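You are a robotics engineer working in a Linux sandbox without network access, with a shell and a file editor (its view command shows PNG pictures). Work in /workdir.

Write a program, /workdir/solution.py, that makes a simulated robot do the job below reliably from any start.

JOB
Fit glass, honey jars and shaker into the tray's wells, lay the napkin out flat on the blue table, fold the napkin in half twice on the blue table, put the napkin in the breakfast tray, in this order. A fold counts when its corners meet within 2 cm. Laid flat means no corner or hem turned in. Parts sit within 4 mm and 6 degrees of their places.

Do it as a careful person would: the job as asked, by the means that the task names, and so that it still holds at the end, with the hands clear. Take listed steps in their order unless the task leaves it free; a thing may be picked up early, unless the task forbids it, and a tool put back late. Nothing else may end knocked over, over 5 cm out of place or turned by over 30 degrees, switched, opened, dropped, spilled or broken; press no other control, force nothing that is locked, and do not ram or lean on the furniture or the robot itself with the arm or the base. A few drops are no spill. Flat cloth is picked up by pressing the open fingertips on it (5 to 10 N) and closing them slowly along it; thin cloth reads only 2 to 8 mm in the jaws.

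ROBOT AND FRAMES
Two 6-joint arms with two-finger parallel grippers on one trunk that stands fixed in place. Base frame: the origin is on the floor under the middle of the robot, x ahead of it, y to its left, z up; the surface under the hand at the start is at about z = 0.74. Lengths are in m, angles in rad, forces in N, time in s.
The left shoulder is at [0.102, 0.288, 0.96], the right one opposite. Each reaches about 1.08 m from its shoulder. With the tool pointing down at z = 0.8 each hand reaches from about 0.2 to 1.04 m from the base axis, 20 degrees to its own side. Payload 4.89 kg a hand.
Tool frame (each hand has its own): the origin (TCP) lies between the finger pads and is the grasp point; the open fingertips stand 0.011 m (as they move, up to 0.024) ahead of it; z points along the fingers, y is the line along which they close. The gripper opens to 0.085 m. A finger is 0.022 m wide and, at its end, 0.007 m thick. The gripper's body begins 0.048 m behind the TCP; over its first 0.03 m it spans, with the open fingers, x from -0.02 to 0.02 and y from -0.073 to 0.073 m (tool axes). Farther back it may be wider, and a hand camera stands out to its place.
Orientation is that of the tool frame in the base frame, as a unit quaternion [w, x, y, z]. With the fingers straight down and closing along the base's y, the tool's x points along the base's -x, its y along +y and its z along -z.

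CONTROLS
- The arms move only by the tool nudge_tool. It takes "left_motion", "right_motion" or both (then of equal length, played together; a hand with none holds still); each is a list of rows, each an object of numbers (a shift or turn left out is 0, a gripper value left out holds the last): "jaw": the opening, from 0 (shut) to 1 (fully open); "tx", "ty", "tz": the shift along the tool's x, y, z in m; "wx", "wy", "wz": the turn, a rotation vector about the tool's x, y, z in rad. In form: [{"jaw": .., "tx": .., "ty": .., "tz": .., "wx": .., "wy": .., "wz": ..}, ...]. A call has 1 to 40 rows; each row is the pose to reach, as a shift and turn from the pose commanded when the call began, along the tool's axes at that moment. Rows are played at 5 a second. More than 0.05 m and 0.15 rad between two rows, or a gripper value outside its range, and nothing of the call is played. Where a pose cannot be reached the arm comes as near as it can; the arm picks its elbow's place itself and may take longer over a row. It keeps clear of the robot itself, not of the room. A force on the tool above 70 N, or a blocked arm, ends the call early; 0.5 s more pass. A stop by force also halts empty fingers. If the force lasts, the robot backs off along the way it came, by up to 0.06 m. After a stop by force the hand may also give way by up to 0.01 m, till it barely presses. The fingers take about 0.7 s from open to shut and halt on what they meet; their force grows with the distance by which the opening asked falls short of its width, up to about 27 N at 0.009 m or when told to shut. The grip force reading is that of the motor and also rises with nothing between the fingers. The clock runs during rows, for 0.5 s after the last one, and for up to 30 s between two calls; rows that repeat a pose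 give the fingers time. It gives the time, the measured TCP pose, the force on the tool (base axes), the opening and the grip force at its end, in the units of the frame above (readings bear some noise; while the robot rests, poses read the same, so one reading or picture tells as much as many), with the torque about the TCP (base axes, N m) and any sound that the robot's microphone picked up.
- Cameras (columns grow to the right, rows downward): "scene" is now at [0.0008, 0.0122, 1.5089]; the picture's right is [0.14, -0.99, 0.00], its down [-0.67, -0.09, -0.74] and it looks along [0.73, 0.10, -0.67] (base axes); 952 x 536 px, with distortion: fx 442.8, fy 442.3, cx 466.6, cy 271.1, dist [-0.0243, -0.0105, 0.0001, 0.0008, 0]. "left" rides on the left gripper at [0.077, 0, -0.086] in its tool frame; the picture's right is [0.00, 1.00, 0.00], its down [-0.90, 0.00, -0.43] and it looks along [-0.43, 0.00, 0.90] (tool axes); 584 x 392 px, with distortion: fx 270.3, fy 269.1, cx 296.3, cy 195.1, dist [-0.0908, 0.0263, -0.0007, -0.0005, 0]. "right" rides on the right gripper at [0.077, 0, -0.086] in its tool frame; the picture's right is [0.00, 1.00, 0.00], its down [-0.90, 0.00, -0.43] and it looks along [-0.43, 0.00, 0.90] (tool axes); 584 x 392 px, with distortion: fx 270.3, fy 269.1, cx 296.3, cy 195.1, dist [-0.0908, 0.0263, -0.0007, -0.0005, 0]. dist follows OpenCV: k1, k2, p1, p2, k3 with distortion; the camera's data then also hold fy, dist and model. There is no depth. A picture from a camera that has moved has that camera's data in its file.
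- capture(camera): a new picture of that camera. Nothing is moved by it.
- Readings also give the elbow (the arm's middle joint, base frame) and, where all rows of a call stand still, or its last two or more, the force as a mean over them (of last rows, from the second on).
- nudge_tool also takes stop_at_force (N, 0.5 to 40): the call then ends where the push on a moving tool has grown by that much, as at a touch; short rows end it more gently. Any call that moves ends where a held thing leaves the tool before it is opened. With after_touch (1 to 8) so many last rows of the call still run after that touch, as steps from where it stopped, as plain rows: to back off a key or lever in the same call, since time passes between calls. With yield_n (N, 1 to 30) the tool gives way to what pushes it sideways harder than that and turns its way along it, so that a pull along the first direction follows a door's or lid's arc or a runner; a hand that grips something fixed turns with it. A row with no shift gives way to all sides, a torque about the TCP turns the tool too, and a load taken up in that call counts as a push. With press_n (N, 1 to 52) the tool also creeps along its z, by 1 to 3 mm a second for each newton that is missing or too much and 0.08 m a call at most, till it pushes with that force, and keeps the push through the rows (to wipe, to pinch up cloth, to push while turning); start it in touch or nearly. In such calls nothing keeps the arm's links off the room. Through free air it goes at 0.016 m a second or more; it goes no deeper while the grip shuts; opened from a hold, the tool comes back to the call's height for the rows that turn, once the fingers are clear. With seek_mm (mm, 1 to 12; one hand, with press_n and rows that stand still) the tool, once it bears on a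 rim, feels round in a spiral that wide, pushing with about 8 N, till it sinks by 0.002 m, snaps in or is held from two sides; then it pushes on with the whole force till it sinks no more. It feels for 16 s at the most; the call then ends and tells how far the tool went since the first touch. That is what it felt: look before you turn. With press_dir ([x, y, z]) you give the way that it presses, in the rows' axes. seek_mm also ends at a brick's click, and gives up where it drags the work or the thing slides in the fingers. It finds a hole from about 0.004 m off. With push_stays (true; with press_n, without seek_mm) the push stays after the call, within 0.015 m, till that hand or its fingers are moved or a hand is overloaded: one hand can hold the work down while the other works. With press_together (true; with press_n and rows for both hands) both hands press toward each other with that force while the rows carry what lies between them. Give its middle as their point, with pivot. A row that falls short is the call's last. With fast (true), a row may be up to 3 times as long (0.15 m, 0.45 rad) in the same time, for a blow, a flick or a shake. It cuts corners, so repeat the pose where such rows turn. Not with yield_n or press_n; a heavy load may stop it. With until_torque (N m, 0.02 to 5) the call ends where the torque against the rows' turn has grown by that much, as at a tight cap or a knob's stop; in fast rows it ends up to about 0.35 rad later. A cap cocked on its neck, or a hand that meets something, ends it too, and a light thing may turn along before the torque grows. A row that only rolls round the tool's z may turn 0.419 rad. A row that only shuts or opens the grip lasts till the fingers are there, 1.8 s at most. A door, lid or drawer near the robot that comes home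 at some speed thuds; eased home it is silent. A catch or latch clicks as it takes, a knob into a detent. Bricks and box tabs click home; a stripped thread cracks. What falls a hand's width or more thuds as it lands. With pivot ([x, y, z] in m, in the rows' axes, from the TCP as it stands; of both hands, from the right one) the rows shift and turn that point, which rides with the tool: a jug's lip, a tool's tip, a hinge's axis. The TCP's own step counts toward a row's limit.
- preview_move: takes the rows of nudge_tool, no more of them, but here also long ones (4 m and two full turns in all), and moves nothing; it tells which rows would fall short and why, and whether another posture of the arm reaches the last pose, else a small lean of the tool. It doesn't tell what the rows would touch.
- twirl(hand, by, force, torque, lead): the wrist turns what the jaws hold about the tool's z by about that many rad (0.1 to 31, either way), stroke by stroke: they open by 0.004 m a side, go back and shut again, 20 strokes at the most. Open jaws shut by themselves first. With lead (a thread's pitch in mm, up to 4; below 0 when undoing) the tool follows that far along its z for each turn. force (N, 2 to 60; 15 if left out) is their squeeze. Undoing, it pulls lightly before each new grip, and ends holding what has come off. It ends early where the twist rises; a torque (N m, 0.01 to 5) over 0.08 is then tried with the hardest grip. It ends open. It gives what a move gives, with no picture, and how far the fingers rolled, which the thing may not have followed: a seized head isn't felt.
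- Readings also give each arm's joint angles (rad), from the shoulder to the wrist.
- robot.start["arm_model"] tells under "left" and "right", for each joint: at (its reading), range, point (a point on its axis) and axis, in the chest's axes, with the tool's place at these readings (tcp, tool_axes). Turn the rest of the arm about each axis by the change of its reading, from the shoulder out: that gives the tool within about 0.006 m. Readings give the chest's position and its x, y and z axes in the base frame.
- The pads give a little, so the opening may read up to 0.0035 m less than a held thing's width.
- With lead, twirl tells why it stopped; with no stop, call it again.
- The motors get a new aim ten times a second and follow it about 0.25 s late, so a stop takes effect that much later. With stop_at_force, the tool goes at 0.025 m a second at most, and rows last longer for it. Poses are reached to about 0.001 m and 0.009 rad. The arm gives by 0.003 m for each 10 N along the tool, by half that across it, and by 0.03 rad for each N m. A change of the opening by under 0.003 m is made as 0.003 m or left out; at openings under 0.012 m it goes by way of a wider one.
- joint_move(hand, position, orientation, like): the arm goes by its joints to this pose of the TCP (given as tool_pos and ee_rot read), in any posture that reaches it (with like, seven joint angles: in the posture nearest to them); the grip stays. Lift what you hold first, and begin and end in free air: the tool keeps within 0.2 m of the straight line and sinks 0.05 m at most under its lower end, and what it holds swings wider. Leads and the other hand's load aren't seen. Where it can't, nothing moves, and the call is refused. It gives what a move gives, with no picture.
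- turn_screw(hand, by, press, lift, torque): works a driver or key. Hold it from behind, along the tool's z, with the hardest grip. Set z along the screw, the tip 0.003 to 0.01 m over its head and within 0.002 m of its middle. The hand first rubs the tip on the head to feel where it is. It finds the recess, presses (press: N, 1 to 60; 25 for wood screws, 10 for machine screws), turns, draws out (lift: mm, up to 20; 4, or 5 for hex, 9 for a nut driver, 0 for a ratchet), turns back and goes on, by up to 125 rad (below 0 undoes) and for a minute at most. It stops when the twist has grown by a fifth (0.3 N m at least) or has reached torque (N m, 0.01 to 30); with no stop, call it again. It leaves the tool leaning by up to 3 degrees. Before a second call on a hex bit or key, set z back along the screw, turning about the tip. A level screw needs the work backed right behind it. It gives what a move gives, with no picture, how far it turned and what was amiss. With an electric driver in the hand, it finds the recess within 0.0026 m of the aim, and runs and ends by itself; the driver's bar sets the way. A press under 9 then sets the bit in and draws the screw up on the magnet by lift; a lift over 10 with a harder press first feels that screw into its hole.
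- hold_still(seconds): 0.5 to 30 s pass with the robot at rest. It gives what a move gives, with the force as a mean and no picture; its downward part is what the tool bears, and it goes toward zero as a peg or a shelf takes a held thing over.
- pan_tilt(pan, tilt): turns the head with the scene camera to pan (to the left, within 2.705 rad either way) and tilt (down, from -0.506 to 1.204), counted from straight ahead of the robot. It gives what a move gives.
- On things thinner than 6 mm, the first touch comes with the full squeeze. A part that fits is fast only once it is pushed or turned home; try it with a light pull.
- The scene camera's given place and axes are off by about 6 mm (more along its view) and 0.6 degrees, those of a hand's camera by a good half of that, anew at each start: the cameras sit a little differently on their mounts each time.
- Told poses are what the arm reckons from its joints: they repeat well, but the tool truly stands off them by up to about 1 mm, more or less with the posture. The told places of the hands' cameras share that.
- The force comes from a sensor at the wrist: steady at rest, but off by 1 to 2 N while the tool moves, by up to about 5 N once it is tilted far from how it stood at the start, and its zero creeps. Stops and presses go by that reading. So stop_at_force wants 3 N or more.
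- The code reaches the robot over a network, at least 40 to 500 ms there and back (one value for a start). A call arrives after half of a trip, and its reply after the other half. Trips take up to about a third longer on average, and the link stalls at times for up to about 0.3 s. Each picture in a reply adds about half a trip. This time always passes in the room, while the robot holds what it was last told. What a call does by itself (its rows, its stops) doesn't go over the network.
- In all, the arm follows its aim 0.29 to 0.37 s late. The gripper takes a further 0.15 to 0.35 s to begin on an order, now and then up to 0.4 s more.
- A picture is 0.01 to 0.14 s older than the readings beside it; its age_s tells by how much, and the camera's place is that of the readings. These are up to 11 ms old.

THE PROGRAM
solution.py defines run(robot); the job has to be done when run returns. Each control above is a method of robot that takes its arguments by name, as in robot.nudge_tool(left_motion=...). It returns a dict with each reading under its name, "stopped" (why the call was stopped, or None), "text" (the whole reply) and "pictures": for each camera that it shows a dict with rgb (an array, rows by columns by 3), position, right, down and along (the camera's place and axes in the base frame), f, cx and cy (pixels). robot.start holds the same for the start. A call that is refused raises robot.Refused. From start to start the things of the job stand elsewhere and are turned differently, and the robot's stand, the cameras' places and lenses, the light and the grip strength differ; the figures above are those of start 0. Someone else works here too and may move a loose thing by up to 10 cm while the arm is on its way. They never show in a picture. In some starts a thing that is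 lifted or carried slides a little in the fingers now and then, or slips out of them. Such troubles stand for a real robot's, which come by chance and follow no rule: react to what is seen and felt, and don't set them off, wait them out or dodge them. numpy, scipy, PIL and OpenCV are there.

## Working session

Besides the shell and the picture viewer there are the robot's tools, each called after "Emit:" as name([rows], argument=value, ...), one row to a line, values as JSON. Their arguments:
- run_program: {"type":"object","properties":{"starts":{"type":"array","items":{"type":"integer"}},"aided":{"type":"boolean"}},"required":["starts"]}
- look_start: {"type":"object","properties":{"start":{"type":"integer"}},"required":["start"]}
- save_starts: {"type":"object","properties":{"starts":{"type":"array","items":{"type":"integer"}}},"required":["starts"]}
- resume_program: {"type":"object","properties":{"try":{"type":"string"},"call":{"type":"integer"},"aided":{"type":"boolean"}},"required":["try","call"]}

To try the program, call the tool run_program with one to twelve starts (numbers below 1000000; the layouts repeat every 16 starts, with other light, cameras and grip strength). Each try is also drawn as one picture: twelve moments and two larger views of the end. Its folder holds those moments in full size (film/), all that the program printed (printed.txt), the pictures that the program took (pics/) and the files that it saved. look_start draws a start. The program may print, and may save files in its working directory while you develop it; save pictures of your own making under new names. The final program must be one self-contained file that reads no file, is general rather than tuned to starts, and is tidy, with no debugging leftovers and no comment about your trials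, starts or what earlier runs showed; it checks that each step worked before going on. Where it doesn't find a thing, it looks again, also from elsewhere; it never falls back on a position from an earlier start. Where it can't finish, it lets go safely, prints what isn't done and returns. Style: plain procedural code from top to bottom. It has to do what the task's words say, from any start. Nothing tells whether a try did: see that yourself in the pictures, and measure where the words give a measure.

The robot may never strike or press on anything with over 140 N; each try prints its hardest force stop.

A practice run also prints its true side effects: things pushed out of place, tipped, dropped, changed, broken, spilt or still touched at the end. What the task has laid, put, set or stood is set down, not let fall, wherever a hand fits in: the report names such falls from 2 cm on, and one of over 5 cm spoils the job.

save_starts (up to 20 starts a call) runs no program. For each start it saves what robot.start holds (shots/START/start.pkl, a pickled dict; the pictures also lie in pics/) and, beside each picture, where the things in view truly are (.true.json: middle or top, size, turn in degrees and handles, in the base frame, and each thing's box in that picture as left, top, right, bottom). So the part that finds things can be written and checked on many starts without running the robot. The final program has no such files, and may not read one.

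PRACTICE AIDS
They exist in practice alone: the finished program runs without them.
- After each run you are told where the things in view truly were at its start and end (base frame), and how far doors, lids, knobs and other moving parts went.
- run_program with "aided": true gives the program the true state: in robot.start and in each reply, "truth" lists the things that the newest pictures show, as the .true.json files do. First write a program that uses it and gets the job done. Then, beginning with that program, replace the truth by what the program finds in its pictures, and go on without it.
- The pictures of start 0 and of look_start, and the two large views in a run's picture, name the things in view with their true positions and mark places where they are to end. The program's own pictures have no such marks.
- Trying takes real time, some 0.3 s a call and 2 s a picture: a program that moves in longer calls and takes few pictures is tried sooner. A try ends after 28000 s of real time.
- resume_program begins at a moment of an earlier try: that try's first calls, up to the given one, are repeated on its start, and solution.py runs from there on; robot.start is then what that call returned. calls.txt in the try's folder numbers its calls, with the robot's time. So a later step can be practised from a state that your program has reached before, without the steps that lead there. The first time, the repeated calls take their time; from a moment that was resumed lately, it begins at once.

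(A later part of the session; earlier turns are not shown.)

```bash
cd /workdir; ls src dev; wc -l src/*.py; cat src/10_core.py
```

```text
dev:
base.py
c1.py
c2.py
c3.py
c4.py
c5.py
c6.py
cl.py
e1.py
e10.py
e2.py
e3.py
e4.py
e5.py
e6.py
e7.py
e8.py
e9.py
geo.py
geo2.py
geo3.py
last.sh
logs.py
m_all.py
m_items.py
mk.sh
mont.py
mont2.py
off.py
p.sh
rect.py
res.sh
see.py
t1.py
t2.py
t3.py
t4.py
t5.py
t6.py
t7.py
t8.py
t9.py
v.sh
vis.py
wrap.py
x1.py

src:
10_core.py
20_tray.py
30_items.py
40_outline.py
50_handling.py
60_napkin.py
90_run.py
  325 src/10_core.py
  135 src/20_tray.py
  299 src/30_items.py
  127 src/40_outline.py
   81 src/50_handling.py
  244 src/60_napkin.py
   23 src/90_run.py
 1234 total
"""Sets a breakfast tray: glass, jars and shaker into the wells, then the napkin is spread, folded twice and laid in."""
from types import SimpleNamespace

import cv2
import numpy as np
from scipy.ndimage import gaussian_filter1d, map_coordinates, maximum_filter1d
from scipy.optimize import least_squares
from scipy.spatial.transform import Rotation

SIDE = {'left': 1, 'right': -1}
FULL_OPEN = 0.085
UP = np.array([0.0, 0.0, 1.0])

W = SimpleNamespace()  # the robot, its newest readings and all that has been measured


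class GiveUp(Exception):
    """A step that cannot be finished."""


# ---------------------------------------------------------------- geometry

def turn(x=0.0, y=0.0, z=0.0):
    return Rotation.from_rotvec([x, y, z]).as_matrix()


def wrap(angle):
    return (angle + np.pi) % (2 * np.pi) - np.pi


def unit(v):
    return np.asarray(v, float) / (np.linalg.norm(v, axis=-1, keepdims=True) + 1e-12)


def direction(angle):
    return np.stack([np.cos(angle), np.sin(angle)], -1)


def bearing(v):
    return np.arctan2(v[1], v[0])


def above(xy, height):
    """The point or points this high over the table."""
    xy = np.asarray(xy, float)[..., :2]
    return np.concatenate([xy, np.broadcast_to(W.table_z + np.asarray(height), xy.shape[:-1])[..., None]], -1)


def attitude(heading, lean=0.0, bank=0.0):
    """Fingers down, the camera's side toward heading; lean swings the fingers that way, bank to its left."""
    return turn(z=heading) @ turn(bank, -lean) @ np.diag([1.0, -1.0, -1.0])


def attitude_angles(R):
    x, y, z, w = Rotation.from_matrix(R @ np.diag([1.0, -1.0, -1.0])).as_quat()
    heading = 2 * np.arctan2(z, w)
    swing = Rotation.from_matrix(turn(z=-heading) @ R @ np.diag([1.0, -1.0, -1.0])).as_rotvec()
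    return np.array([heading, -swing[1], swing[0]])


def arm_posture(hand, p, R):
    """For a tool pose: bearing of the arm's plane, the forearm's far end, and the roll of the last joint."""
    wrist = p - 0.242 * R[:, 2] - W.shoulder[hand]
    across = max(np.hypot(*wrist[:2]), 0.14)
    plane = bearing(wrist) + SIDE[hand] * np.arcsin(0.134 / across)
    sideways = np.array([-np.sin(plane), np.cos(plane), 0.0])
    link = unit(np.cross(sideways, R[:, 2]))
    forearm_end = W.shoulder[hand] + wrist + 0.1 * link + SIDE[hand] * 0.134 * sideways
    return plane, forearm_end, np.arctan2(np.cross(link, R[:, 0]) @ R[:, 2], link @ R[:, 0])


def stretch(hand, p, R):
    """How near the arm is to its full length: 1 is the limit."""
    return np.linalg.norm(arm_posture(hand, np.asarray(p, float), R)[1] - W.shoulder[hand]) / 0.805


def way_round(hand):
    """1 if the hand is rolled so that it can head to the left of its arm's plane, -1 if to the right."""
    return 1 if arm_posture(hand, *pose(hand))[2] > 0 else -1


def reachable(hand, p, R):
    """Whether the arm gets there with its forearm high, or else no more than a little beyond the table's side."""
    _, forearm_end, roll = arm_posture(hand, np.asarray(p, float), R)
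    beside = max(forearm_end[1] - W.table[1, 1], W.table[0, 1] - 0.2 - forearm_end[1])
    return stretch(hand, p, R) < 1 and abs(roll) < 2.97 and (beside < 0.06 or forearm_end[2] > W.table_z + 0.33)


# ---------------------------------------------------------------- moving

def pose(hand):
    w, x, y, z = W.now[hand + '_ee_rot']
    return np.array(W.now[hand + '_tool_pos']), Rotation.from_quat([x, y, z, w]).as_matrix()


def width(hand):
    return W.now[hand + '_width']


def play(paths, **options):
    """Plays rows of (position, attitude, opening or None) for each hand; returns why it was stopped, if it was."""
    count, first = len(next(iter(paths.values()))), 0
    while first < count:
        last, motions = min(count, first + 40), {}
        for hand, path in paths.items():
            p0, R0 = path[first - 1][:2] if first else pose(hand)
            motions[hand] = []
            for k in range(first, last):
                p, R, opening = path[k]
                swing = Rotation.from_matrix(R0.T @ R).as_rotvec()
                if np.linalg.norm(swing) > 2.9:
                    last = k
                    break
                row = dict(zip(('tx', 'ty', 'tz', 'wx', 'wy', 'wz'), map(float, (*(R0.T @ (p - p0)), *swing))))
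                if opening is not None:
                    row['jaw'] = float(np.clip(opening / FULL_OPEN, 0, 1))
                motions[hand].append(row)
        W.now.update(W.robot.nudge_tool(**{h + '_motion': m[:last - first] for h, m in motions.items()}, **options))
        if W.now['stopped']:
            return W.now['stopped']
        first = last
        if first < count and any(np.linalg.norm(pose(h)[0] - path[first - 1][0]) > 0.02 for h, path in paths.items()):
            return 'fell short'
    return None


def unwound(hand, p, R):
    """Attitude angles with the heading taken inside the range that the last joint can roll through."""
    angles = attitude_angles(R)
    plane, _, roll = arm_posture(hand, p, R)
    middle = plane + np.pi - roll
    angles[0] = middle + wrap(angles[0] - middle)
    return angles


def move(step=0.042, stop=None, **routes):
    """Takes each named hand through its list of (position, attitude[, opening]); both keep time with each other."""
    routes = {h: r if isinstance(r, list) else [r] for h, r in routes.items()}
    paths, here = {h: [] for h in routes}, {h: pose(h) for h in routes}
    for leg in zip(*routes.values()):
        ends, rows = {}, 1
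        for hand, goal in zip(routes, leg):
            goal = (np.asarray(goal[0], float), goal[1], goal[2] if len(goal) > 2 else None)
            ends[hand] = here[hand][0], unwound(hand, *here[hand][:2]), goal[0], unwound(hand, *goal[:2]), goal[2]
            p0, a0, p1, a1, _ = ends[hand]
            rows = max(rows, np.linalg.norm(p1 - p0) / step, np.linalg.norm(a1 - a0) / 0.14)
            here[hand] = goal
        rows = int(np.ceil(rows))
        for hand, (p0, a0, p1, a1, opening) in ends.items():
            paths[hand] += [(p0 + (p1 - p0) * t, attitude(*(a0 + (a1 - a0) * t)), opening)
                            for t in np.arange(1, rows + 1) / rows]
    return play(paths, **({'stop_at_force': stop} if stop else {}))


def roll_over(hand, side):
    """Rolls the hand round, close to the body, if it is to head to the other side of its arm."""
    if way_round(hand) != side:
        p = above([0.55, 0.3 * SIDE[hand]], 0.28)
        plane = arm_posture(hand, p, attitude(0.0))[0]
        move(**{hand: [(p, attitude(plane - 0.8 * side)), (p, attitude(plane + 0.8 * side))]})


def set_jaws(**openings):
    return play({hand: [(*pose(hand), opening)] for hand, opening in openings.items()})


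def rise(hands, by):
    return move(**{hand: (pose(hand)[0] + by * UP, pose(hand)[1]) for hand in hands})


# ---------------------------------------------------------------- cameras

def take_picture(camera):
    return prepare(W.robot.capture(camera=camera)['pictures'][camera], camera)


def prepare(picture, camera):
    """Adds the feature images, and for a hand camera the part of the picture that the gripper leaves free."""
    rgb = cv2.GaussianBlur(picture['rgb'].astype(np.float32), (0, 0), 0.8) * W.gain[camera] + 6
    view = SimpleNamespace(
        camera=camera, rgb=rgb, colour=np.log(rgb), light=np.log(rgb.sum(2)), pallor=np.log(rgb.min(2)),
        warmth=(rgb[..., 0] - rgb[..., 2]) / (rgb[..., 0] + rgb[..., 2]),
        told_at=np.array(picture['position']), told_axes=np.array([picture[k] for k in ('right', 'down', 'along')]).T,
        focal=np.array([picture['f'], picture.get('fy', picture['f'])]), centre=np.array([picture['cx'], picture['cy']]),
        dist=np.array(picture.get('dist', np.zeros(5))), free=np.ones(rgb.shape[:2], np.uint8))
    remount(view, W.mount[camera])
    if camera in SIDE:
        view.tool = pose(camera)
        for box in gripper_boxes(width(camera)):
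            corners = np.array(np.meshgrid(*box)).reshape(3, -1).T @ view.tool[1].T + view.tool[0]
            cv2.fillConvexPoly(view.free, cv2.convexHull(project(view, corners).astype(np.int32)), 0)
        view.free = cv2.erode(view.free, np.ones((7, 7), np.uint8))
    return view


def balance_colours(camera):
    """Sets the camera's colour gains so that the blue table always looks the same."""
    W.gain[camera] = np.ones(3, np.float32)
    view = take_picture(camera)
    bluest = view.rgb[view.warmth < min(-0.08, 0.7 * np.percentile(view.warmth, 3))] - 6
    if len(bluest) > 5000:
        gain = np.array([0.48, 0.74, 1.0]) / np.median(bluest, 0)
        W.gain[camera] = np.clip(gain / gain.mean(), 0.75, 1.33).astype(np.float32)


def fingertip(opening):
    """How far the fingertips stand ahead of the TCP."""
    return np.interp(opening, [0, 0.02, 0.04, 0.06, FULL_OPEN], [0.0245, 0.0245, 0.023, 0.0195, 0.011])


def gripper_boxes(opening):
    """The gripper as boxes of (x, y, z) ranges in the tool frame."""
    tip, half = fingertip(opening), opening / 2
    boxes = [((-0.02, 0.02), (-0.025, 0.025), (-0.07, -0.058))]
    for s in (1, -1):
        boxes += [((-0.011, 0.011), (s * half, s * (half + 0.007)), (tip - 0.039, tip)),
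                  ((-0.009, 0.009), (s * half, s * (half + 0.014)), (tip - 0.039, tip - 0.011)),
                  ((-0.014, 0.014), (s * half, s * (half + 0.032)), (tip - 0.056, tip - 0.04)),
                  ((-0.02, 0.02), (s * min(half, 0.032), s * (half + 0.02)), (-0.07, tip - 0.044)),
                  ((-0.014, 0.014), (s * half, s * 0.075), (-0.07, tip - 0.056))]
    return boxes


def remount(view, mount):
    """Applies a correction of the camera's place: a shift and a turn in its own axes."""
    view.at = view.told_at + view.told_axes @ mount[:3]
    view.axes = view.told_axes @ turn(*mount[3:6])
    return view


def project(view, points):
    local = (np.asarray(points, float) - view.at) @ view.axes
    x, y = np.moveaxis(local[..., :2] / np.maximum(local[..., 2:], 1e-3), -1, 0)
    k1, k2, p1, p2, k3 = view.dist
    r2 = np.minimum(x * x + y * y, 2.5)
    radial = 1 + r2 * (k1 + r2 * (k2 + r2 * k3))
    bent = [x * radial + 2 * p1 * x * y + p2 * (r2 + 2 * x * x), y * radial + p1 * (r2 + 2 * y * y) + 2 * p2 * x * y]
    return np.clip(view.centre + view.focal * np.stack(bent, -1), -5000, 5000)


def sample(image, pixels, outside=0.0):
    return map_coordinates(image, [pixels[..., 1], pixels[..., 0]], order=1, cval=outside)


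def grid(low, high, cell):
    return np.stack(np.meshgrid(np.arange(low[0], high[0], cell), np.arange(low[1], high[1], cell), indexing='ij'), -1)


def edge_strength(view, image, pixels, normal):
    """How much the feature grows across each pixel; for a colour image, how much the colour changes."""
    steps = [sample(layer, pixels + 0.7 * normal, np.nan) - sample(layer, pixels - 0.7 * normal, np.nan)
             for layer in np.moveaxis(np.atleast_3d(image), 2, 0)]
    strength = steps[0] if len(steps) == 1 else np.sqrt(np.mean(np.square(steps), 0))
    return np.nan_to_num(strength) * (sample(view.free, pixels) > 0.99)


def fit_edges(model, guess, spread, reaches, contrast=0.035):
    """Fits a model to the edges in its pictures.

    model(x) lists curves as (view, feature image, points, the same points shifted to where the feature is higher).
    Returns the parameters and, for each curve, how many of its points lie on an edge and how many are in sight.
    """
    guess, spread = np.array(guess, float), np.array(spread, float)
    x = guess.copy()
    for reach in reaches:
        found = []
        for view, image, points, shifted in model(x):
            pixels = project(view, points)
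            along = unit(np.gradient(pixels, axis=0))
            normal = np.stack([along[:, 1], -along[:, 0]], -1)
            normal *= np.sign(((project(view, shifted) - pixels) * normal).sum(1))[:, None]
            offsets = np.arange(-reach, reach + 0.01, 0.5)
            line = pixels[:, None] + offsets[:, None] * normal[:, None]
            slope = edge_strength(view, image, line, normal[:, None])
            best = np.clip(slope.argmax(1), 1, len(offsets) - 2)
            before, peak, after = (slope[np.arange(len(best)), best + k] for k in (-1, 0, 1))
            offset = offsets[best] + 0.25 * np.clip((after - before) / np.maximum(2 * peak - before - after, 1e-6), -2, 2)
            in_sight = sample(view.free, pixels) > 0.99
            found.append((pixels + offset[:, None] * normal, normal, in_sight & (peak > contrast), in_sight))

        def misses(x):
            return [((project(view, points) - edge) * normal).sum(1)[good]
                    for (view, _, points, _), (edge, normal, good, _) in zip(model(x), found)]

        x = least_squares(lambda x: np.concatenate([0.3 * (x - guess) / spread, *misses(x)]), x, x_scale=spread,
                          loss='cauchy', f_scale=max(0.6, reach / 5), max_nfev=8).x
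    return x, np.array([(abs(m) < 1.2).sum() for m in misses(x)]), np.array([f[3].sum() for f in found])


def edge_line(view, image, start, end, higher, count=24):
    points = np.linspace(start, end, count)
    return view, image, points, points + 1e-3 * np.asarray(higher)


def edge_ring(view, image, centre, radius, outward, axes=np.eye(3), arc=(0, 2 * np.pi), count=40):
    spokes = direction(np.linspace(*arc, count, endpoint=False)) @ axes[:, :2].T
    return view, image, centre + radius * spokes, centre + (radius + 1e-3 * outward) * spokes


def calibrate_on_fingers(hand):
    """Finds where the hand's camera really sits from the pale sides of the open finger pads."""
    view = take_picture(hand)
    view.free[:] = 1
    p, R = view.tool
    inner = width(hand) / 2 + 0.0019

    def model(mount):
        remount(view, np.r_[mount, 0, 0, 0])
        curves = []
        for s in (1, -1):
            a, b = s * inner, s * (inner + 0.0051)
            for start, end, higher, count in (((a, 0.004), (a, -0.026), (s, 0), 24), ((b, -0.005), (b, -0.026), (-s, 0), 16),
                                              ((a + s * 0.001, -0.028), (b - s * 0.001, -0.028), (0, 1), 8)):
                curves.append(edge_line(view, view.light, p + R @ [0.011, *start], p + R @ [0.011, *end], R @ [0, *higher], count))
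        return curves

    def contrast(mount):
        return sum((sample(view.light, project(view, 2 * shifted - points)) - sample(view.light, project(view, 3 * points - 2 * shifted))).mean()
                   for _, _, points, shifted in model(mount))

    shifts = np.arange(-0.009, 0.0091, 0.0015)
    guess = max(([x, y, z] for x in shifts for y in shifts for z in shifts), key=contrast)
    mount, on_edge, total = fit_edges(model, guess, [0.004] * 3, (4, 2))
    if on_edge.sum() > 0.6 * total.sum():
        W.mount[hand] = np.r_[mount, 0, 0, 0]
```

```bash
cd /workdir; cat src/20_tray.py; cat src/30_items.py
```

```text
# ---------------------------------------------------------------- table and tray

TRAY_SIZE, TRAY_RIM, TRAY_FLOOR = np.array([0.332, 0.26]), 0.03, 0.006
WELL_ROW, WELL_TOP = 0.12, 0.0235
WELLS = (('glass', -0.0862, 0.029), ('honey jar', -0.0191, 0.022), ('honey jar', 0.042, 0.022), ('shaker', 0.097, 0.016))


def is_blue(view):
    return (view.warmth < -0.12) & (view.rgb[..., 2] > 1.08 * view.rgb[..., 1])


def is_yellow(view):
    return (view.rgb[..., 1] > 1.75 * view.rgb[..., 2]) & (view.rgb[..., 0] > 0.92 * view.rgb[..., 1]) & (view.rgb[..., 1] > 0.66 * view.rgb[..., 0])


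def seen_from_above(view, image, cells, height=0.0):
    """The image as a map over the given table cells, 0 where the camera does not see."""
    return sample(image.astype(np.float32) * view.free, project(view, above(cells, height)))


def find_table(view):
    """Near and far corner of the blue table top."""
    cells = grid((0.35, -0.9), (1.5, 1.0), 0.005)
    blue = cv2.morphologyEx((seen_from_above(view, is_blue(view), cells) > 0.5).astype(np.uint8), cv2.MORPH_OPEN, np.ones((3, 3)))
    count, labels, stats, _ = cv2.connectedComponentsWithStats(blue)
    if count < 2 or stats[1:, 4].max() < 4000:
        return None
    top = labels == 1 + stats[1:, 4].argmax()
    xs, ys = cells[top.sum(1) > 50, 0, 0], cells[0, top.sum(0) > 16, 1]
    return np.array([[xs[0], ys[0]], [xs[-1], ys[-1]]])


def on_table(xy, margin=0.0):
    return ((xy[..., :2] > W.table[0] + margin) & (xy[..., :2] < W.table[1] - margin)).all(-1)


def spot_tray(view):
    """Rough (x, y, turn) of the tray: the rectangle that holds most wood and has most blue round it."""
    cells = grid(W.table[0] - 0.05, W.table[1] + 0.05, 0.005)
    wood = seen_from_above(view, (view.warmth > 0.05) & ~is_yellow(view), cells, 0.025) * on_table(cells, -0.02)
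    evidence = (wood - seen_from_above(view, is_blue(view), cells, 0.025)).astype(np.float32)
    offsets, best = grid((-0.25, -0.25), (0.251, 0.251), 0.005), (0.0, None)
    for yaw in np.radians(np.arange(-45, 46, 2.5)):
        beyond = (abs(offsets @ turn(z=yaw)[:2, :2]) - TRAY_SIZE / 2).max(-1)
        score = cv2.filter2D(evidence, -1, (beyond < 0) - 1.0 * ((beyond > 0) & (beyond < 0.02)), borderType=cv2.BORDER_CONSTANT)
        if score.max() > best[0]:
            best = score.max(), np.r_[cells.reshape(-1, 2)[score.argmax()], yaw]
    return best[1] if best[0] * 0.005 ** 2 > 0.4 * TRAY_SIZE.prod() else None


def tray_point(tray, along, across):
    return tray[:2] + turn(z=tray[2])[:2, :2] @ [along, across]


def in_tray_axes(xy):
    return (xy[..., :2] - W.tray[:2]) @ turn(z=W.tray[2])[:2, :2]


def tray_curves(view, tray, wells):
    """The tray's outline and the rims of the given wells."""
    curves, axes = [], turn(z=tray[2])
    for k, s in ((0, 1), (0, -1), (1, 1), (1, -1)):
        outward, half = s * axes[:, k], 0.45 * TRAY_SIZE[1 - k] * axes[:, 1 - k]
        middle = above(tray[:2], 0.0) + outward * TRAY_SIZE[k] / 2
        middle[2] += TRAY_RIM * ((view.told_at - middle) @ outward < 0)
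        curves.append(edge_line(view, view.warmth, middle - half, middle + half, -outward, 32))
    for k in wells:
        curves.append(edge_ring(view, view.light, above(tray_point(tray, WELL_ROW, WELLS[k][1]), WELL_TOP), WELLS[k][2], 1))
    return curves


def fit_tray(view, guess, reaches=(8, 4, 2)):
    """The tray's (x, y, turn) to a fraction of a millimetre, or None if it is not near the guess."""
    empty = [k for k in range(len(WELLS)) if k not in W.filled]
    tray, on_edge, in_sight = fit_edges(lambda x: tray_curves(view, x, empty), guess, [0.02, 0.02, 0.1], reaches)
    fits = on_edge[:2].sum() >= 12 and on_edge[2:].sum() >= 25 and on_edge.sum() > 0.5 * in_sight.sum()
    return tray if fits else None


def viewpoint(hand, xy, height, lean=0.6, heading=None):
    """The tool pose that has the hand's camera this high over xy, or as near as the arm reaches."""
    if heading is None:
        plane = arm_posture(hand, above(xy, height), attitude(bearing(xy - W.shoulder[hand][:2]), lean))[0]
        heading = plane + 0.3 * way_round(hand)
    R = attitude(heading, lean)
    p = above(xy, height) - R @ [0.077, 0, -0.086]
    while stretch(hand, p, R) > 0.99:
        p[:2] -= 0.01 * unit(p[:2] - W.shoulder[hand][:2])
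    return p, R, FULL_OPEN


def view_from(hand, *place, **how):
    move(**{hand: viewpoint(hand, *place, **how)})
    return take_picture(hand)


def find_tray():
    """Looks for the tray with the head, then measures it with the left hand's camera."""
    for attempt in range(3):
        rough = spot_tray(take_picture('scene'))
        centre = rough[:2] if rough is not None else W.table.mean(0) + [0, 0.3 - 0.2 * attempt]
        view = view_from('left', centre + [-0.03 - 0.03 * attempt, 0.0], 0.34 + 0.02 * attempt)
        rough = spot_tray(view)
        tray = None if rough is None else fit_tray(view, rough)
        if tray is not None:
            W.tray = tray
            return view
    raise GiveUp('the tray was not found')


def calibrate_on_tray():
    """Finds the left camera's tilt on its mount, and the table's height, from views of the tray from different sides."""
    pads = np.array([0.0, 0.028, 0.095])

    def mount(tilt):
        return np.r_[W.mount['left'][:3] + pads - turn(*tilt) @ pads, tilt]

    def model(x):
        W.table_z = x[6]
        return [curve for view in views for curve in tray_curves(remount(view, mount(x[:3])), x[3:6], range(len(WELLS)))]

    for _ in range(3):
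        rough = spot_tray(take_picture('scene'))
        centre = rough[:2] if rough is not None else W.table.mean(0)
        views = [view_from('left', centre + [-0.15, 0.0], 0.33, lean=0.0, heading=np.pi + 0.3), find_tray()]
        views.append(view_from('left', tray_point(W.tray, 0.07, 0.0), 0.2))
        guess = np.r_[0, 0, 0, W.tray, W.table_z]
        x, on_edge, in_sight = fit_edges(model, guess, [0.004] * 3 + [0.02, 0.02, 0.1, 0.005], (8, 4, 2, 2))
        if (on_edge.reshape(len(views), -1).sum(1) > 0.5 * in_sight.reshape(len(views), -1).sum(1)).all():
            W.mount['left'], W.tray, W.table_z = mount(x[:3]), x[3:6], x[6]
            return
        W.table_z = guess[6]
    raise GiveUp('the tray could not be measured')


# ---------------------------------------------------------------- glass, jars and shaker

# radius, height, and the height at which the thing is held
SHAPE = {'glass': (0.029, 0.085, 0.064), 'honey jar': (0.021, 0.06, 0.05), 'shaker': (0.015, 0.067, 0.052)}
# the round edge of the top: radius, upper and lower height
TOP_EDGE = {'glass': (0.0295, 0.085, 0.085), 'honey jar': (0.0198, 0.06, 0.056), 'shaker': (0.015, 0.059, 0.054)}
LEAST_RESPONSE = {'glass': 0.05, 'honey jar': 0.09, 'shaker': 0.16}


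def well_place(k):
    return tray_point(W.tray, WELL_ROW, WELLS[k][1])


def waiting_place(k):
    """A place on the tray's open floor, in front of the well."""
    return tray_point(W.tray, WELL_ROW - 0.078, np.clip(WELLS[k][1], -0.07, 0.07))


def likeness(view, kind, cells):
    """For each table cell, how much the picture looks like this kind of thing standing there."""
    radius, height, _ = SHAPE[kind]
    spokes = direction(np.arange(12) * np.pi / 6)
    facing = unit(view.at[:2] - cells) @ spokes.T

    def ring(image, r, heights):
        pixels = project(view, above(cells[:, None] + r * spokes, heights))
        return np.where(sample(view.free, pixels) > 0.99, sample(image, pixels), np.nan)

    def share(values, part, unseen):
        return np.quantile(np.nan_to_num(values, nan=unseen), part, axis=1)

    if kind == 'honey jar':
        lid = np.c_[ring(view.light, 0.006, height), ring(view.light, 0.015, height)]
        round_it = ring(view.light, radius + 0.005, height - 0.016 * (facing > 0))
        return share(round_it, 0.35, 0) - share(lid, 0.8, 9) - 3 * abs(share(ring(view.warmth, 0.01, height), 0.5, 9))
    inside = np.concatenate([ring(view.pallor, 0.7 * radius, part * height) for part in (0.3, 0.6, 0.9)], 1)
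    round_it = ring(view.pallor, radius + 0.005, height * np.clip(0.5 - 2 * facing, 0, 1))
    tint = np.maximum(abs(share(ring(view.warmth, 0.5 * radius, 0.7 * height), 0.5, 9)) - (0.3 if kind == 'glass' else 0.12), 0)
    return share(inside, 0.25, 0) - share(round_it, 0.65, 9) - 4 * tint


def top_response(view, kind, feet, axes):
    """How clearly the picture shows the round edge of the top, and the shaker's holes, for each of these feet."""
    radius, upper, lower = TOP_EDGE[kind]
    spokes = direction(np.arange(36) * np.pi / 18) @ axes[:, :2].T
    shows_side = spokes @ (view.at - feet.mean(0)) > radius
    points = feet[:, None] + radius * spokes + np.where(shows_side, lower, upper)[:, None] * axes[:, 2]
    pixels = project(view, points)
    inward = unit(project(view, points - 0.001 * spokes) - pixels)
    strength = edge_strength(view, view.pallor if kind == 'glass' else view.colour, pixels, inward)
    response = np.sqrt(np.maximum(strength, 0)).mean(1) ** 2
    if kind != 'shaker':
        return response
    cap = [sample(view.light, project(view, feet[:, None] + r * spokes + SHAPE[kind][1] * axes[:, 2])) for r in (0.0052, 0.003, 0.0074)]
    depth = np.minimum(np.minimum(cap[1], cap[2]), np.roll(cap[0], 3, 1)) - cap[0]
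    return 0.3 * response + np.median(depth.reshape(-1, 6, 6), 1).max(1)


def fit_thing(view, kind, foot, sideways, heights=(0.0,), axes=np.eye(3)):
    """The foot of a thing, searched round a guess; None if its top is not seen there."""
    cell = 0.0008
    for _ in range(3):
        shifts = np.arange(-sideways, sideways + 1e-6, cell)
        feet = foot + np.stack(np.meshgrid(shifts, shifts, heights), -1).reshape(-1, 3) @ axes.T
        response = top_response(view, kind, feet, axes)
        foot, sideways, cell = feet[response.argmax()], 1.2 * cell, 0.4 * cell
        heights = np.arange(-3, 4) * 2 * cell if len(heights) > 1 else heights
    W.response = response.max()
    return foot if response.max() > LEAST_RESPONSE[kind] else None


def blank_out(view, kind, foot):
    """Marks the part of the picture that a known thing covers as unseen."""
    rim = foot[:2] + SHAPE[kind][0] * direction(np.arange(16) * np.pi / 8)
    outline = project(view, np.r_[above(rim, 0.0), above(rim, SHAPE[kind][1] + 0.004)])
    cv2.fillConvexPoly(view.free, cv2.convexHull(outline.astype(np.int32)), 0)


def spot_things(view, kinds):
    """Up to one standing thing for each of the kinds, as (kind, foot); those in the wells are left out."""
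    cells = grid(*W.table, 0.004).reshape(-1, 2)
    cells = cells[sample(view.free, project(view, above(cells, 0.06))) > 0]
    for k in W.filled:
        blank_out(view, WELLS[k][0], well_place(k))
    found = []
    for kind in ('honey jar', 'glass', 'shaker'):
        score, wanted = likeness(view, kind, cells), len(found) + kinds.count(kind)
        while len(found) < wanted and score.max() > 0.15:
            xy = cells[score.argmax()]
            score[np.linalg.norm(cells - xy, axis=1) < 0.03] = -1
            foot = above(xy, TRAY_FLOOR * (abs(in_tray_axes(xy)) < TRAY_SIZE / 2).all())
            foot = foot if kind == 'shaker' else fit_thing(view, kind, foot, 0.008)
            if foot is not None:
                found.append((kind, foot))
                blank_out(view, kind, foot)
    return found


def survey(kind, attempt):
    """Looks for the things that are still out of their wells, from further places as long as some are missing."""
    kinds = [WELLS[k][0] for k in range(len(WELLS)) if k not in W.filled]
    spots = [W.table[0, 0], tray_point(W.tray, 0.0, -0.26)[1]] + np.array([[0.14, 0], [0.24, -0.08], [0.05, 0.02], [0.17, 0.2]])
    W.loose = []
    for spot in np.roll(spots, -attempt, 0):
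        view = view_from('left', spot, 0.33)
        for new, foot in spot_things(view, kinds):
            if all(np.linalg.norm(foot[:2] - known[:2]) > 0.025 for _, known in W.loose):
                W.loose.append((new, foot))
        if all([found for found, _ in W.loose].count(k) >= kinds.count(k) for k in kinds):
            break
    feet = [foot for found, foot in W.loose if found == kind]
    return min(feet, default=None, key=lambda foot: np.linalg.norm(foot[:2] - W.tray[:2]))


def standing_things(but):
    """What stands on the table or in a well, apart from the thing at that place, as (xy, radius, top)."""
    things = [(foot[:2], *SHAPE[kind][:2]) for kind, foot in W.loose if np.linalg.norm(foot[:2] - but[:2]) > 0.025]
    return things + [(well_place(k), SHAPE[WELLS[k][0]][0], SHAPE[WELLS[k][0]][1] + TRAY_FLOOR) for k in W.filled]


def gripper_points(opening):
    return np.concatenate([np.array(np.meshgrid(*[np.linspace(*span, 4) for span in box])).reshape(3, -1).T for box in gripper_boxes(opening)])


def room_for(points, things):
    """The least distance between the points and the standing things."""
    return min([np.maximum(np.linalg.norm(points[..., :2] - xy, axis=-1) - radius, points[..., 2] - W.table_z - top).min()
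                for xy, radius, top in things], default=1.0)


def best_heading(p, lean, opening, things, side):
    """The heading of the left hand at p, on one side of its arm, that leaves the fingers most room, and that room."""
    body, options = gripper_points(opening), []
    for heading in np.arange(-2.0, 2.0, 0.1):
        R = attitude(heading, lean)
        aside = side * (heading - arm_posture('left', p, R)[0])
        if aside > 0.2 and reachable('left', p, R) and reachable('left', p + 0.05 * UP, R):
            options.append((min(room_for(body @ R.T + p, things), 0.011) - 0.002 * aside, heading))
    return max(options, default=(-1.0, 0.0))


def plan_grip(kind, foot, well):
    """The side that the hand heads to, one lean for both ends of the way, and the headings at the thing and at the well."""
    radius, _, held_at = SHAPE[kind]
    plans = []
    for side in (-1, 1):
        for lean in (0.4, 0.47, 0.55, 0.65, 0.75):
            room_here, here = best_heading(foot + held_at * UP, lean, 2 * radius + 0.018, standing_things(foot), side)
            room_there, there = best_heading(above(well_place(well), held_at + TRAY_FLOOR), lean, 2 * radius + 0.005,
                                             standing_things(foot), side)
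            plans.append((min(room_here, room_there) - 0.006 * lean + 0.001 * side * way_round('left'), side, lean, here, there))
    if max(plans)[0] < -0.5:
        raise GiveUp(f'the {kind} or its well is out of reach')
    return max(plans)[1:]


def carrying_way(kind, start, end, R):
    """The foot's way as two lists of points: low over the table to the tray's side, and from there over its rim."""
    radius, _, held_at = SHAPE[kind]
    things, rim = standing_things(start), TRAY_RIM + 0.016
    if (abs(in_tray_axes(start)) < TRAY_SIZE / 2).all():
        height = rim if in_tray_axes(start)[0] > WELL_ROW - 0.03 else TRAY_FLOOR + 0.01
        return [], [above(start, height), above(end, height)]
    body = np.r_[gripper_points(2 * radius) @ R.T + held_at * UP, np.c_[radius * direction(np.arange(16) * np.pi / 8), np.zeros(16)]]
    wanted = min(0.012, room_for(body + above(start, 0.009), things) - 0.001)

    def clear(way):
        return all(room_for(np.linspace(a, b, 14)[:, None] + body, things) > wanted for a, b in zip(way, way[1:]))

    gates = [tray_point(W.tray, along, -TRAY_SIZE[1] / 2 - radius - 0.015) for along in np.arange(-0.1, 0.05, 0.024)]
    vias = [via for via in start[:2] + grid((-0.15, -0.09), (0.1, 0.13), 0.03).reshape(-1, 2) if in_tray_axes(via)[1] < in_tray_axes(gates[0])[1]]
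    for via, gate in sorted(((via, gate) for via in vias for gate in gates if on_table(via, 0.04) and via[0] < max(start[0], gate[0]) + 0.001),
                            key=lambda way: np.linalg.norm(way[0] - start[:2]) + np.linalg.norm(way[1] - way[0]) + 2 * np.linalg.norm(end - way[1])):
        low, high = [above(xy, 0.009) for xy in (start, via, gate)], [above(gate, rim), above(end, rim)]
        if clear(high) and clear(low):
            return low, high
    height = next(h for h in np.arange(rim, 0.2, 0.008) if h > 0.11 or clear([above(start, h), above(end, h)]))
    return [], [above(start, height), above(end, height)]


def holds(kind):
    return abs(width('left') - 2 * SHAPE[kind][0] + 0.001) < 0.005


def grasp_thing(kind, foot, R):
    """Takes hold of a standing thing; returns its foot and axes in the tool frame, or None if it is no longer there."""
    radius, _, held_at = SHAPE[kind]
    move(left=(above(foot, 0.135), R, 2 * radius + 0.018))
    foot = fit_thing(take_picture('left'), kind, foot, 0.012)
    if foot is None or move(left=(foot + (held_at + 0.04) * UP, R)) or move(left=(foot + held_at * UP, R), stop=6):
        return None
    foot = fit_thing(take_picture('left'), kind, foot, 0.006)
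    if foot is None:
        return None
    if np.linalg.norm(foot[:2] - pose('left')[0][:2]) > 0.0015:
        move(left=(foot + held_at * UP, R))
    set_jaws(left=0.0)
    p, R = pose('left')
    return (R.T @ (foot - p) * [1, 0, 1], R.T) if holds(kind) else None


def foot_in_hand(grip):
    return pose('left')[0] + pose('left')[1] @ grip[0]


def grip_kept(kind, grip, view=None):
    """Whether the thing is still where it was taken: it has neither slid in the fingers nor left them."""
    if not holds(kind):
        return False
    view, axes = view or take_picture('left'), pose('left')[1] @ grip[1]
    foot = fit_thing(view, kind, foot_in_hand(grip), 0.004, axes=axes)
    dbg('edge kept', kind, None if foot is None else foot - foot_in_hand(grip), W.response)
    return foot is not None and np.linalg.norm(foot - foot_in_hand(grip)) < 0.002


def bring_foot(grip, place, R):
    """Moves the held thing's foot to a place, and takes out what the first move leaves over."""
    for _ in range(2):
        if np.linalg.norm(foot_in_hand(grip) - place) > 0.0005 and move(left=(place - R @ grip[0], R)):
            return False
    return True


def lower_foot(grip, height):
    """Lowers the held thing until it touches; returns the height of its foot."""
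    p, R = pose('left')
    move(left=(p + (W.table_z + height - 0.006 - foot_in_hand(grip)[2]) * UP, R), step=0.003, stop=5)
    return foot_in_hand(grip)[2] - W.table_z


def let_go(kind):
    set_jaws(left=max(2 * SHAPE[kind][0], width('left')) + 0.005)
    move(left=(above(pose('left')[0], 0.14), pose('left')[1]))


def carry_to_tray(kind, well, grip, foot, R):
    """Carries the thing to the open floor before its well, where its attitude is R; returns whether the grip held."""
    start = pose('left')[1]
    for way, attitudes in zip(carrying_way(kind, foot, waiting_place(well), start), ([start] * 3, [start, R])):
        if way:
            move(step=0.026, left=[(point - held @ grip[0], held) for point, held in zip(way, attitudes)])
            view = take_picture('left')
            if not grip_kept(kind, grip, view):
                return False
    tray = fit_tray(view, W.tray)
    if tray is not None:
        W.tray = tray
    return tray is not None


def insert_thing(kind, well, grip, R):
    """Puts the held thing into its well; returns whether it went in. If not, it is brought back over the open floor."""
    clear_of_wells = WELL_TOP + 0.012
    move(step=0.026, left=[(above(xy, clear_of_wells) - R @ grip[0], R) for xy in (foot_in_hand(grip), well_place(well))])
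    if bring_foot(grip, above(well_place(well), WELL_TOP + 0.006), R) and grip_kept(kind, grip):
        if lower_foot(grip, TRAY_FLOOR) > TRAY_FLOOR + 0.007 and holds(kind):
            play({'left': [(*pose('left'), None)] * 2}, press_n=8, seek_mm=6, press_dir=list(map(float, -pose('left')[1][2])))
            lower_foot(grip, TRAY_FLOOR)
        if foot_in_hand(grip)[2] - W.table_z < TRAY_FLOOR + 0.007:
            return True
    if holds(kind):
        move(step=0.026, left=[(above(xy, clear_of_wells + 0.02) - R @ grip[0], R) for xy in (foot_in_hand(grip), waiting_place(well))])
    return False


def sits_in_well(view, well):
    kind, place = WELLS[well][0], above(well_place(well), TRAY_FLOOR)
    foot = fit_thing(view, kind, place, 0.006, np.arange(-0.004, 0.021, 0.004))
    return (foot is not None and np.linalg.norm(foot[:2] - place[:2]) < 0.004 and abs(foot[2] - place[2]) < 0.009
            and likeness(view, kind, foot[None, :2])[0] > 0)


def fit_into_well(well):
    kind = WELLS[well][0]
    for attempt in range(8):
        foot = survey(kind, attempt)
        if foot is None:
            continue
        side, lean, here, there = plan_grip(kind, foot, well)
        roll_over('left', side)
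        move(left=(above(foot, 0.19), attitude(here, lean)))
        grip, inserted = grasp_thing(kind, foot, attitude(here, lean)), False
        if grip is not None:
            on_flat = in_tray_axes(foot)[0] < WELL_ROW - 0.03 or in_tray_axes(foot)[1] < -TRAY_SIZE[1] / 2
            R = attitude(there, lean)
            inserted = carry_to_tray(kind, well, grip, foot_in_hand(grip), R) and on_flat and insert_thing(kind, well, grip, R)
            if not inserted and holds(kind):
                lower_foot(grip, 0.0)
        let_go(kind)
        if inserted and sits_in_well(take_picture('left'), well):
            W.filled.append(well)
            return
        find_tray()
        if inserted and sits_in_well(view_from('left', well_place(well) - [0.03, 0.0], 0.22), well):
            W.filled.append(well)
            return
    raise GiveUp(f'the {kind} is not in its well')
```

```bash
cd /workdir; cat src/40_outline.py src/50_handling.py
```

```text
# ---------------------------------------------------------------- seeing the napkin

NAPKIN_SIDE = 0.372


def cross(a, b):
    return a[..., 0] * b[..., 1] - a[..., 1] * b[..., 0]


def left_of(v):
    return np.stack([-v[..., 1], v[..., 0]], -1)


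def napkin_outline(view, height=0.002):
    """The napkin's outline on the table, anticlockwise and a point each millimetre; None if it is not seen."""
    cells = grid(W.table[0] + 0.002, W.table[1], 0.004)
    yellow = cv2.morphologyEx((seen_from_above(view, is_yellow(view), cells, height) > 0.5).astype(np.uint8), cv2.MORPH_OPEN, np.ones((3, 3)))
    count, labels, stats, _ = cv2.connectedComponentsWithStats(yellow)
    if count < 2 or stats[1:, 4].max() < 400:
        return None
    patch = cells[labels == 1 + stats[1:, 4].argmax()]
    W.napkin = patch.mean(0)
    cells = grid(np.maximum(patch.min(0) - 0.02, W.table[0] + 0.002), patch.max(0) + 0.02, 0.001)
    near_yellow = cv2.dilate(is_yellow(view).astype(np.uint8), np.ones((5, 5)))
    cloth = seen_from_above(view, near_yellow * np.minimum(view.colour[..., 1] - view.colour[..., 2], 0.8), cells, height) > 0.4
    contours = cv2.findContours(cloth.astype(np.uint8), cv2.RETR_EXTERNAL, cv2.CHAIN_APPROX_NONE)[0]
    rim = max(contours, key=cv2.contourArea)[:, 0]
    rim = gaussian_filter1d(cells[rim[:, 1], rim[:, 0]], 1.5, axis=0, mode='wrap')
    rim = rim if area(rim) > 0 else rim[::-1]
    run = np.r_[0, np.cumsum(np.linalg.norm(np.diff(rim, axis=0), axis=1))]
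    return np.stack([np.interp(np.arange(0, run[-1], 0.001), run, axis) for axis in rim.T], -1)


def widened(outline, by):
    return outline - by * left_of(unit(np.gradient(outline, axis=0)))


def in_sight(view, points):
    return sample(view.free, project(view, above(points, 0.002))) > 0.99


def still_there(view, outline):
    """Whether the picture agrees with an outline that was seen before."""
    inside, outside = widened(outline, -0.008), widened(outline, 0.008)
    agrees = seen_from_above(view, is_yellow(view), inside) > seen_from_above(view, is_yellow(view), outside)
    seen = in_sight(view, inside) & in_sight(view, outside)
    return agrees[seen].sum() >= 0.75 * seen.sum()


def measure_front_edge():
    """Measures the table's near edge from over the table, where its front face is hidden."""
    for x in (0.21, 0.25, 0.18):
        move(left=(above(W.table[0] * [1, 0] + [x, 0.05], 0.25), attitude(np.pi, 0.2), FULL_OPEN))
        view = take_picture('left')
        cells = grid(W.table[0] + [-0.04, 0.05], [W.table[0, 0] + 0.07, W.table[1, 1] - 0.05], 0.001)
        blue = seen_from_above(view, view.warmth < 0, cells) > 0.5
        columns = in_sight(view, cells).all(0) & blue[-20:].all(0) & ~blue[0]
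        if columns.sum() > 100:
            W.table[0, 0] = np.median(cells[blue.argmax(0), 0, 0][columns])
            dbg('edge table', W.table[0, 0], columns.sum())
            return
    raise GiveUp("the table's near edge was not found")


def area(outline):
    return cross(outline, np.roll(outline, -1, 0)).sum() / 2


def straight_line(points):
    """A point of the line through the points, its direction from first to last, and how far they stray from it."""
    middle = points.mean(0)
    along = np.linalg.svd(points - middle, full_matrices=False)[2][0]
    along *= np.sign(along @ (points[-1] - points[0]))
    return middle, along, abs(cross(along, points - middle)).max()


def meeting_point(first, second):
    return first[0] + first[1] * cross(second[0] - first[0], second[1]) / cross(first[1], second[1])


def hem_corners(view, outline):
    """The outline's sharp, square and smooth corners, best first.

    Each has its tip, the way that the outline leaves it (ahead) and came to it (back), and its flaw, low for a true one.
    """
    step = np.roll(outline, -10, 0) - outline
    bend = cross(unit(np.roll(step, 10, 0)), unit(step))
    bend = np.arctan2(bend, (unit(np.roll(step, 10, 0)) * unit(step)).sum(1))
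    corners = []
    for k in np.flatnonzero((bend > 0.7) & (bend == maximum_filter1d(bend, 21, mode='wrap'))):
        ahead, back = (straight_line(outline.take(k + s * np.arange(5, 23), 0, mode='wrap')) for s in (1, -1))
        if cross(ahead[1], back[1]) < 0.7:
            continue
        tip = meeting_point(ahead, back)
        inside = tip + grid((0.005, 0.005), (0.022, 0.022), 0.002) @ np.array([ahead[1], back[1]])
        shading = sample(view.colour[..., 0], project(view, above(inside, 0.002))).std()
        parts = np.array([abs(ahead[1] @ back[1]) / 0.25, np.linalg.norm(outline - tip, axis=1).min() / 0.003, max(ahead[2], back[2]) / 0.001, shading / 0.06])
        inward = bearing(ahead[1] + back[1])
        corners.append(SimpleNamespace(tip=tip, ahead=direction(inward - np.pi / 4), back=direction(inward + np.pi / 4), flaw=parts.sum(), parts=parts))
    return sorted(corners, key=lambda corner: corner.flaw)


def quadrangle(outline):
    """The corners of the four straight sides that fit the outline: near right, far right, far left, near left."""
    box = cv2.boxPoints(cv2.minAreaRect(outline.astype(np.float32) * 1000)).astype(float) / 1000
    box = box[np.argsort([bearing(corner - box.mean(0)) for corner in box])]
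    for _ in range(2):
        nearest = [np.linalg.norm(outline - corner, axis=1).argmin() for corner in box]
        sides = []
        for first, last in zip(nearest, np.roll(nearest, -1)):
            length = (last - first) % len(outline)
            sides.append(straight_line(outline.take(first + np.arange(length // 10, 9 * length // 10 + 2), 0, mode='wrap')))
        box = np.array([meeting_point(sides[k - 1], sides[k]) for k in range(4)])
    return box


def misshape(outline, box):
    """How far the outline strays from the four sides, or their corners from it."""
    sides = unit(np.roll(box, -1, 0) - box)
    inside = cross(sides, outline[:, None] - box).min(1)
    return max(abs(inside).max(), np.linalg.norm(outline[:, None] - box, axis=2).min(0).max() - 0.002)


def side_lengths(box):
    return np.linalg.norm(np.roll(box, -1, 0) - box, axis=1)


# ---------------------------------------------------------------- handling cloth

PLY = 0.00105  # what one thickness of the napkin reads in the jaws


def swung(heading, swing=(0.0, 0.0)):
    """The attitude with this heading whose fingers are swung from the vertical by a vector in the table's plane."""
    return attitude(heading, direction(heading) @ swing, direction(heading + np.pi / 2) @ swing)


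def tips_at(xy, height, R, opening=0.0):
    """The tool pose that has the point between the fingertips this high over xy."""
    return above(xy, height) - fingertip(opening) * R[:, 2], R


def come_down(spots, opening, heights):
    """Brings the lowest edge of the fingertips through these heights over each hand's (xy, attitude)."""
    def route(xy, R):
        lowest = 0.011 * abs(R[2, 0]) + (opening / 2 + 0.004) * abs(R[2, 1])
        return [(*tips_at(xy, height + lowest, R, opening), opening) for height in heights]

    return move(**{hand: route(*spot) for hand, spot in spots.items()})


def press(hands, force, rows):
    """Presses the fingertips down while they go, as one, through rows of (opening, shift along the table, turn)."""
    down = unit(sum(-pose(hand)[1][2] for hand in hands))
    middle = np.mean([p + 0.02 * R[:, 2] for p, R in map(pose, hands)], 0)
    return play({hand: [(middle + np.r_[shift, 0] + turn(z=angle) @ (pose(hand)[0] - middle), turn(z=angle) @ pose(hand)[1], opening)
                        for opening, shift, angle in rows] for hand in hands}, press_n=force, press_dir=list(map(float, down)))


def pinch(hand, xy, R, opening):
    """Presses the open fingertips on the cloth and closes them slowly."""
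    come_down({hand: (xy, R)}, opening, (0.05, 0.02, 0.005))
    press([hand], 7, [(gap, (0, 0), 0) for gap in (opening, opening, *np.arange(opening, 0.003, -0.004), 0.0, 0.0)])


def undo_pinch(hand, opening):
    """Smooths the pinched cloth out again."""
    press([hand], 3, [(gap, (0, 0), 0) for gap in (opening / 2, opening, opening)])
    rise([hand], 0.05)


def holds_cloth(hands):
    return all(width(hand) > 0.4 * PLY for hand in hands)


def slide_cloth(spots, opening, shift, angle=0.0):
    """Draws and turns the cloth on the table under the fingertips."""
    come_down(spots, opening, (0.1, 0.03, 0.006))
    count = 3 + int(max(np.linalg.norm(shift) / 0.014, abs(angle) / 0.09))
    press(spots, 4, [(None, part * shift, part * angle) for part in (0, 0, 0, 0, *np.linspace(0, 1, count), 1)])
    rise(spots, 0.08)


def scoop_at_edge(places):
    """Lifts drooping cloth at the table's near edge with the lower finger, then shuts on it; places holds each hand's y and attitude."""
    def route(hand, *stations):
        y, R = places[hand]
        lower, x = -np.sign(R[2, 1]) * R[:, 1], W.table[0, 0] - 0.003 - 0.011 * abs(R[0, 0])
        return [(tips_at([x - away, y], height, R, opening)[0] - opening / 2 * lower, R, opening) for away, height, opening in stations]

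    if (move(**{hand: route(hand, (0.055, 0.03, 0.06), (0.045, -0.034, 0.06)) for hand in places})
            or move(step=0.012, **{hand: route(hand, (0, -0.034, 0.06), (0, -0.022, 0.06), (0.004, -0.014, 0.06), (0.007, -0.006, 0.06),
                                               (0.007, 0.004, 0.06), (0, 0.002, 0.06)) for hand in places})):
        return False
    take_picture('left')
    play({hand: route(hand, *[(0, 0.001, opening) for opening in (*np.linspace(0.05, 0.0, 6), 0.0, 0.0)]) for hand in places})
    print('faces', [width(hand) for hand in places], end='; ')
    take_picture('left')
    return holds_cloth(places)


def release_cloth(hands, opening):
    """Opens the jaws, draws the fingers out along their length and takes the hands up."""
    set_jaws(**{hand: opening for hand in hands})
    backs = {hand: pose(hand)[0] - 0.035 * pose(hand)[1][:, 2] for hand in hands}
    move(**{hand: [(p, pose(hand)[1]), (above(p, max(0.13, p[2] - W.table_z)), pose(hand)[1])] for hand, p in backs.items()})
```

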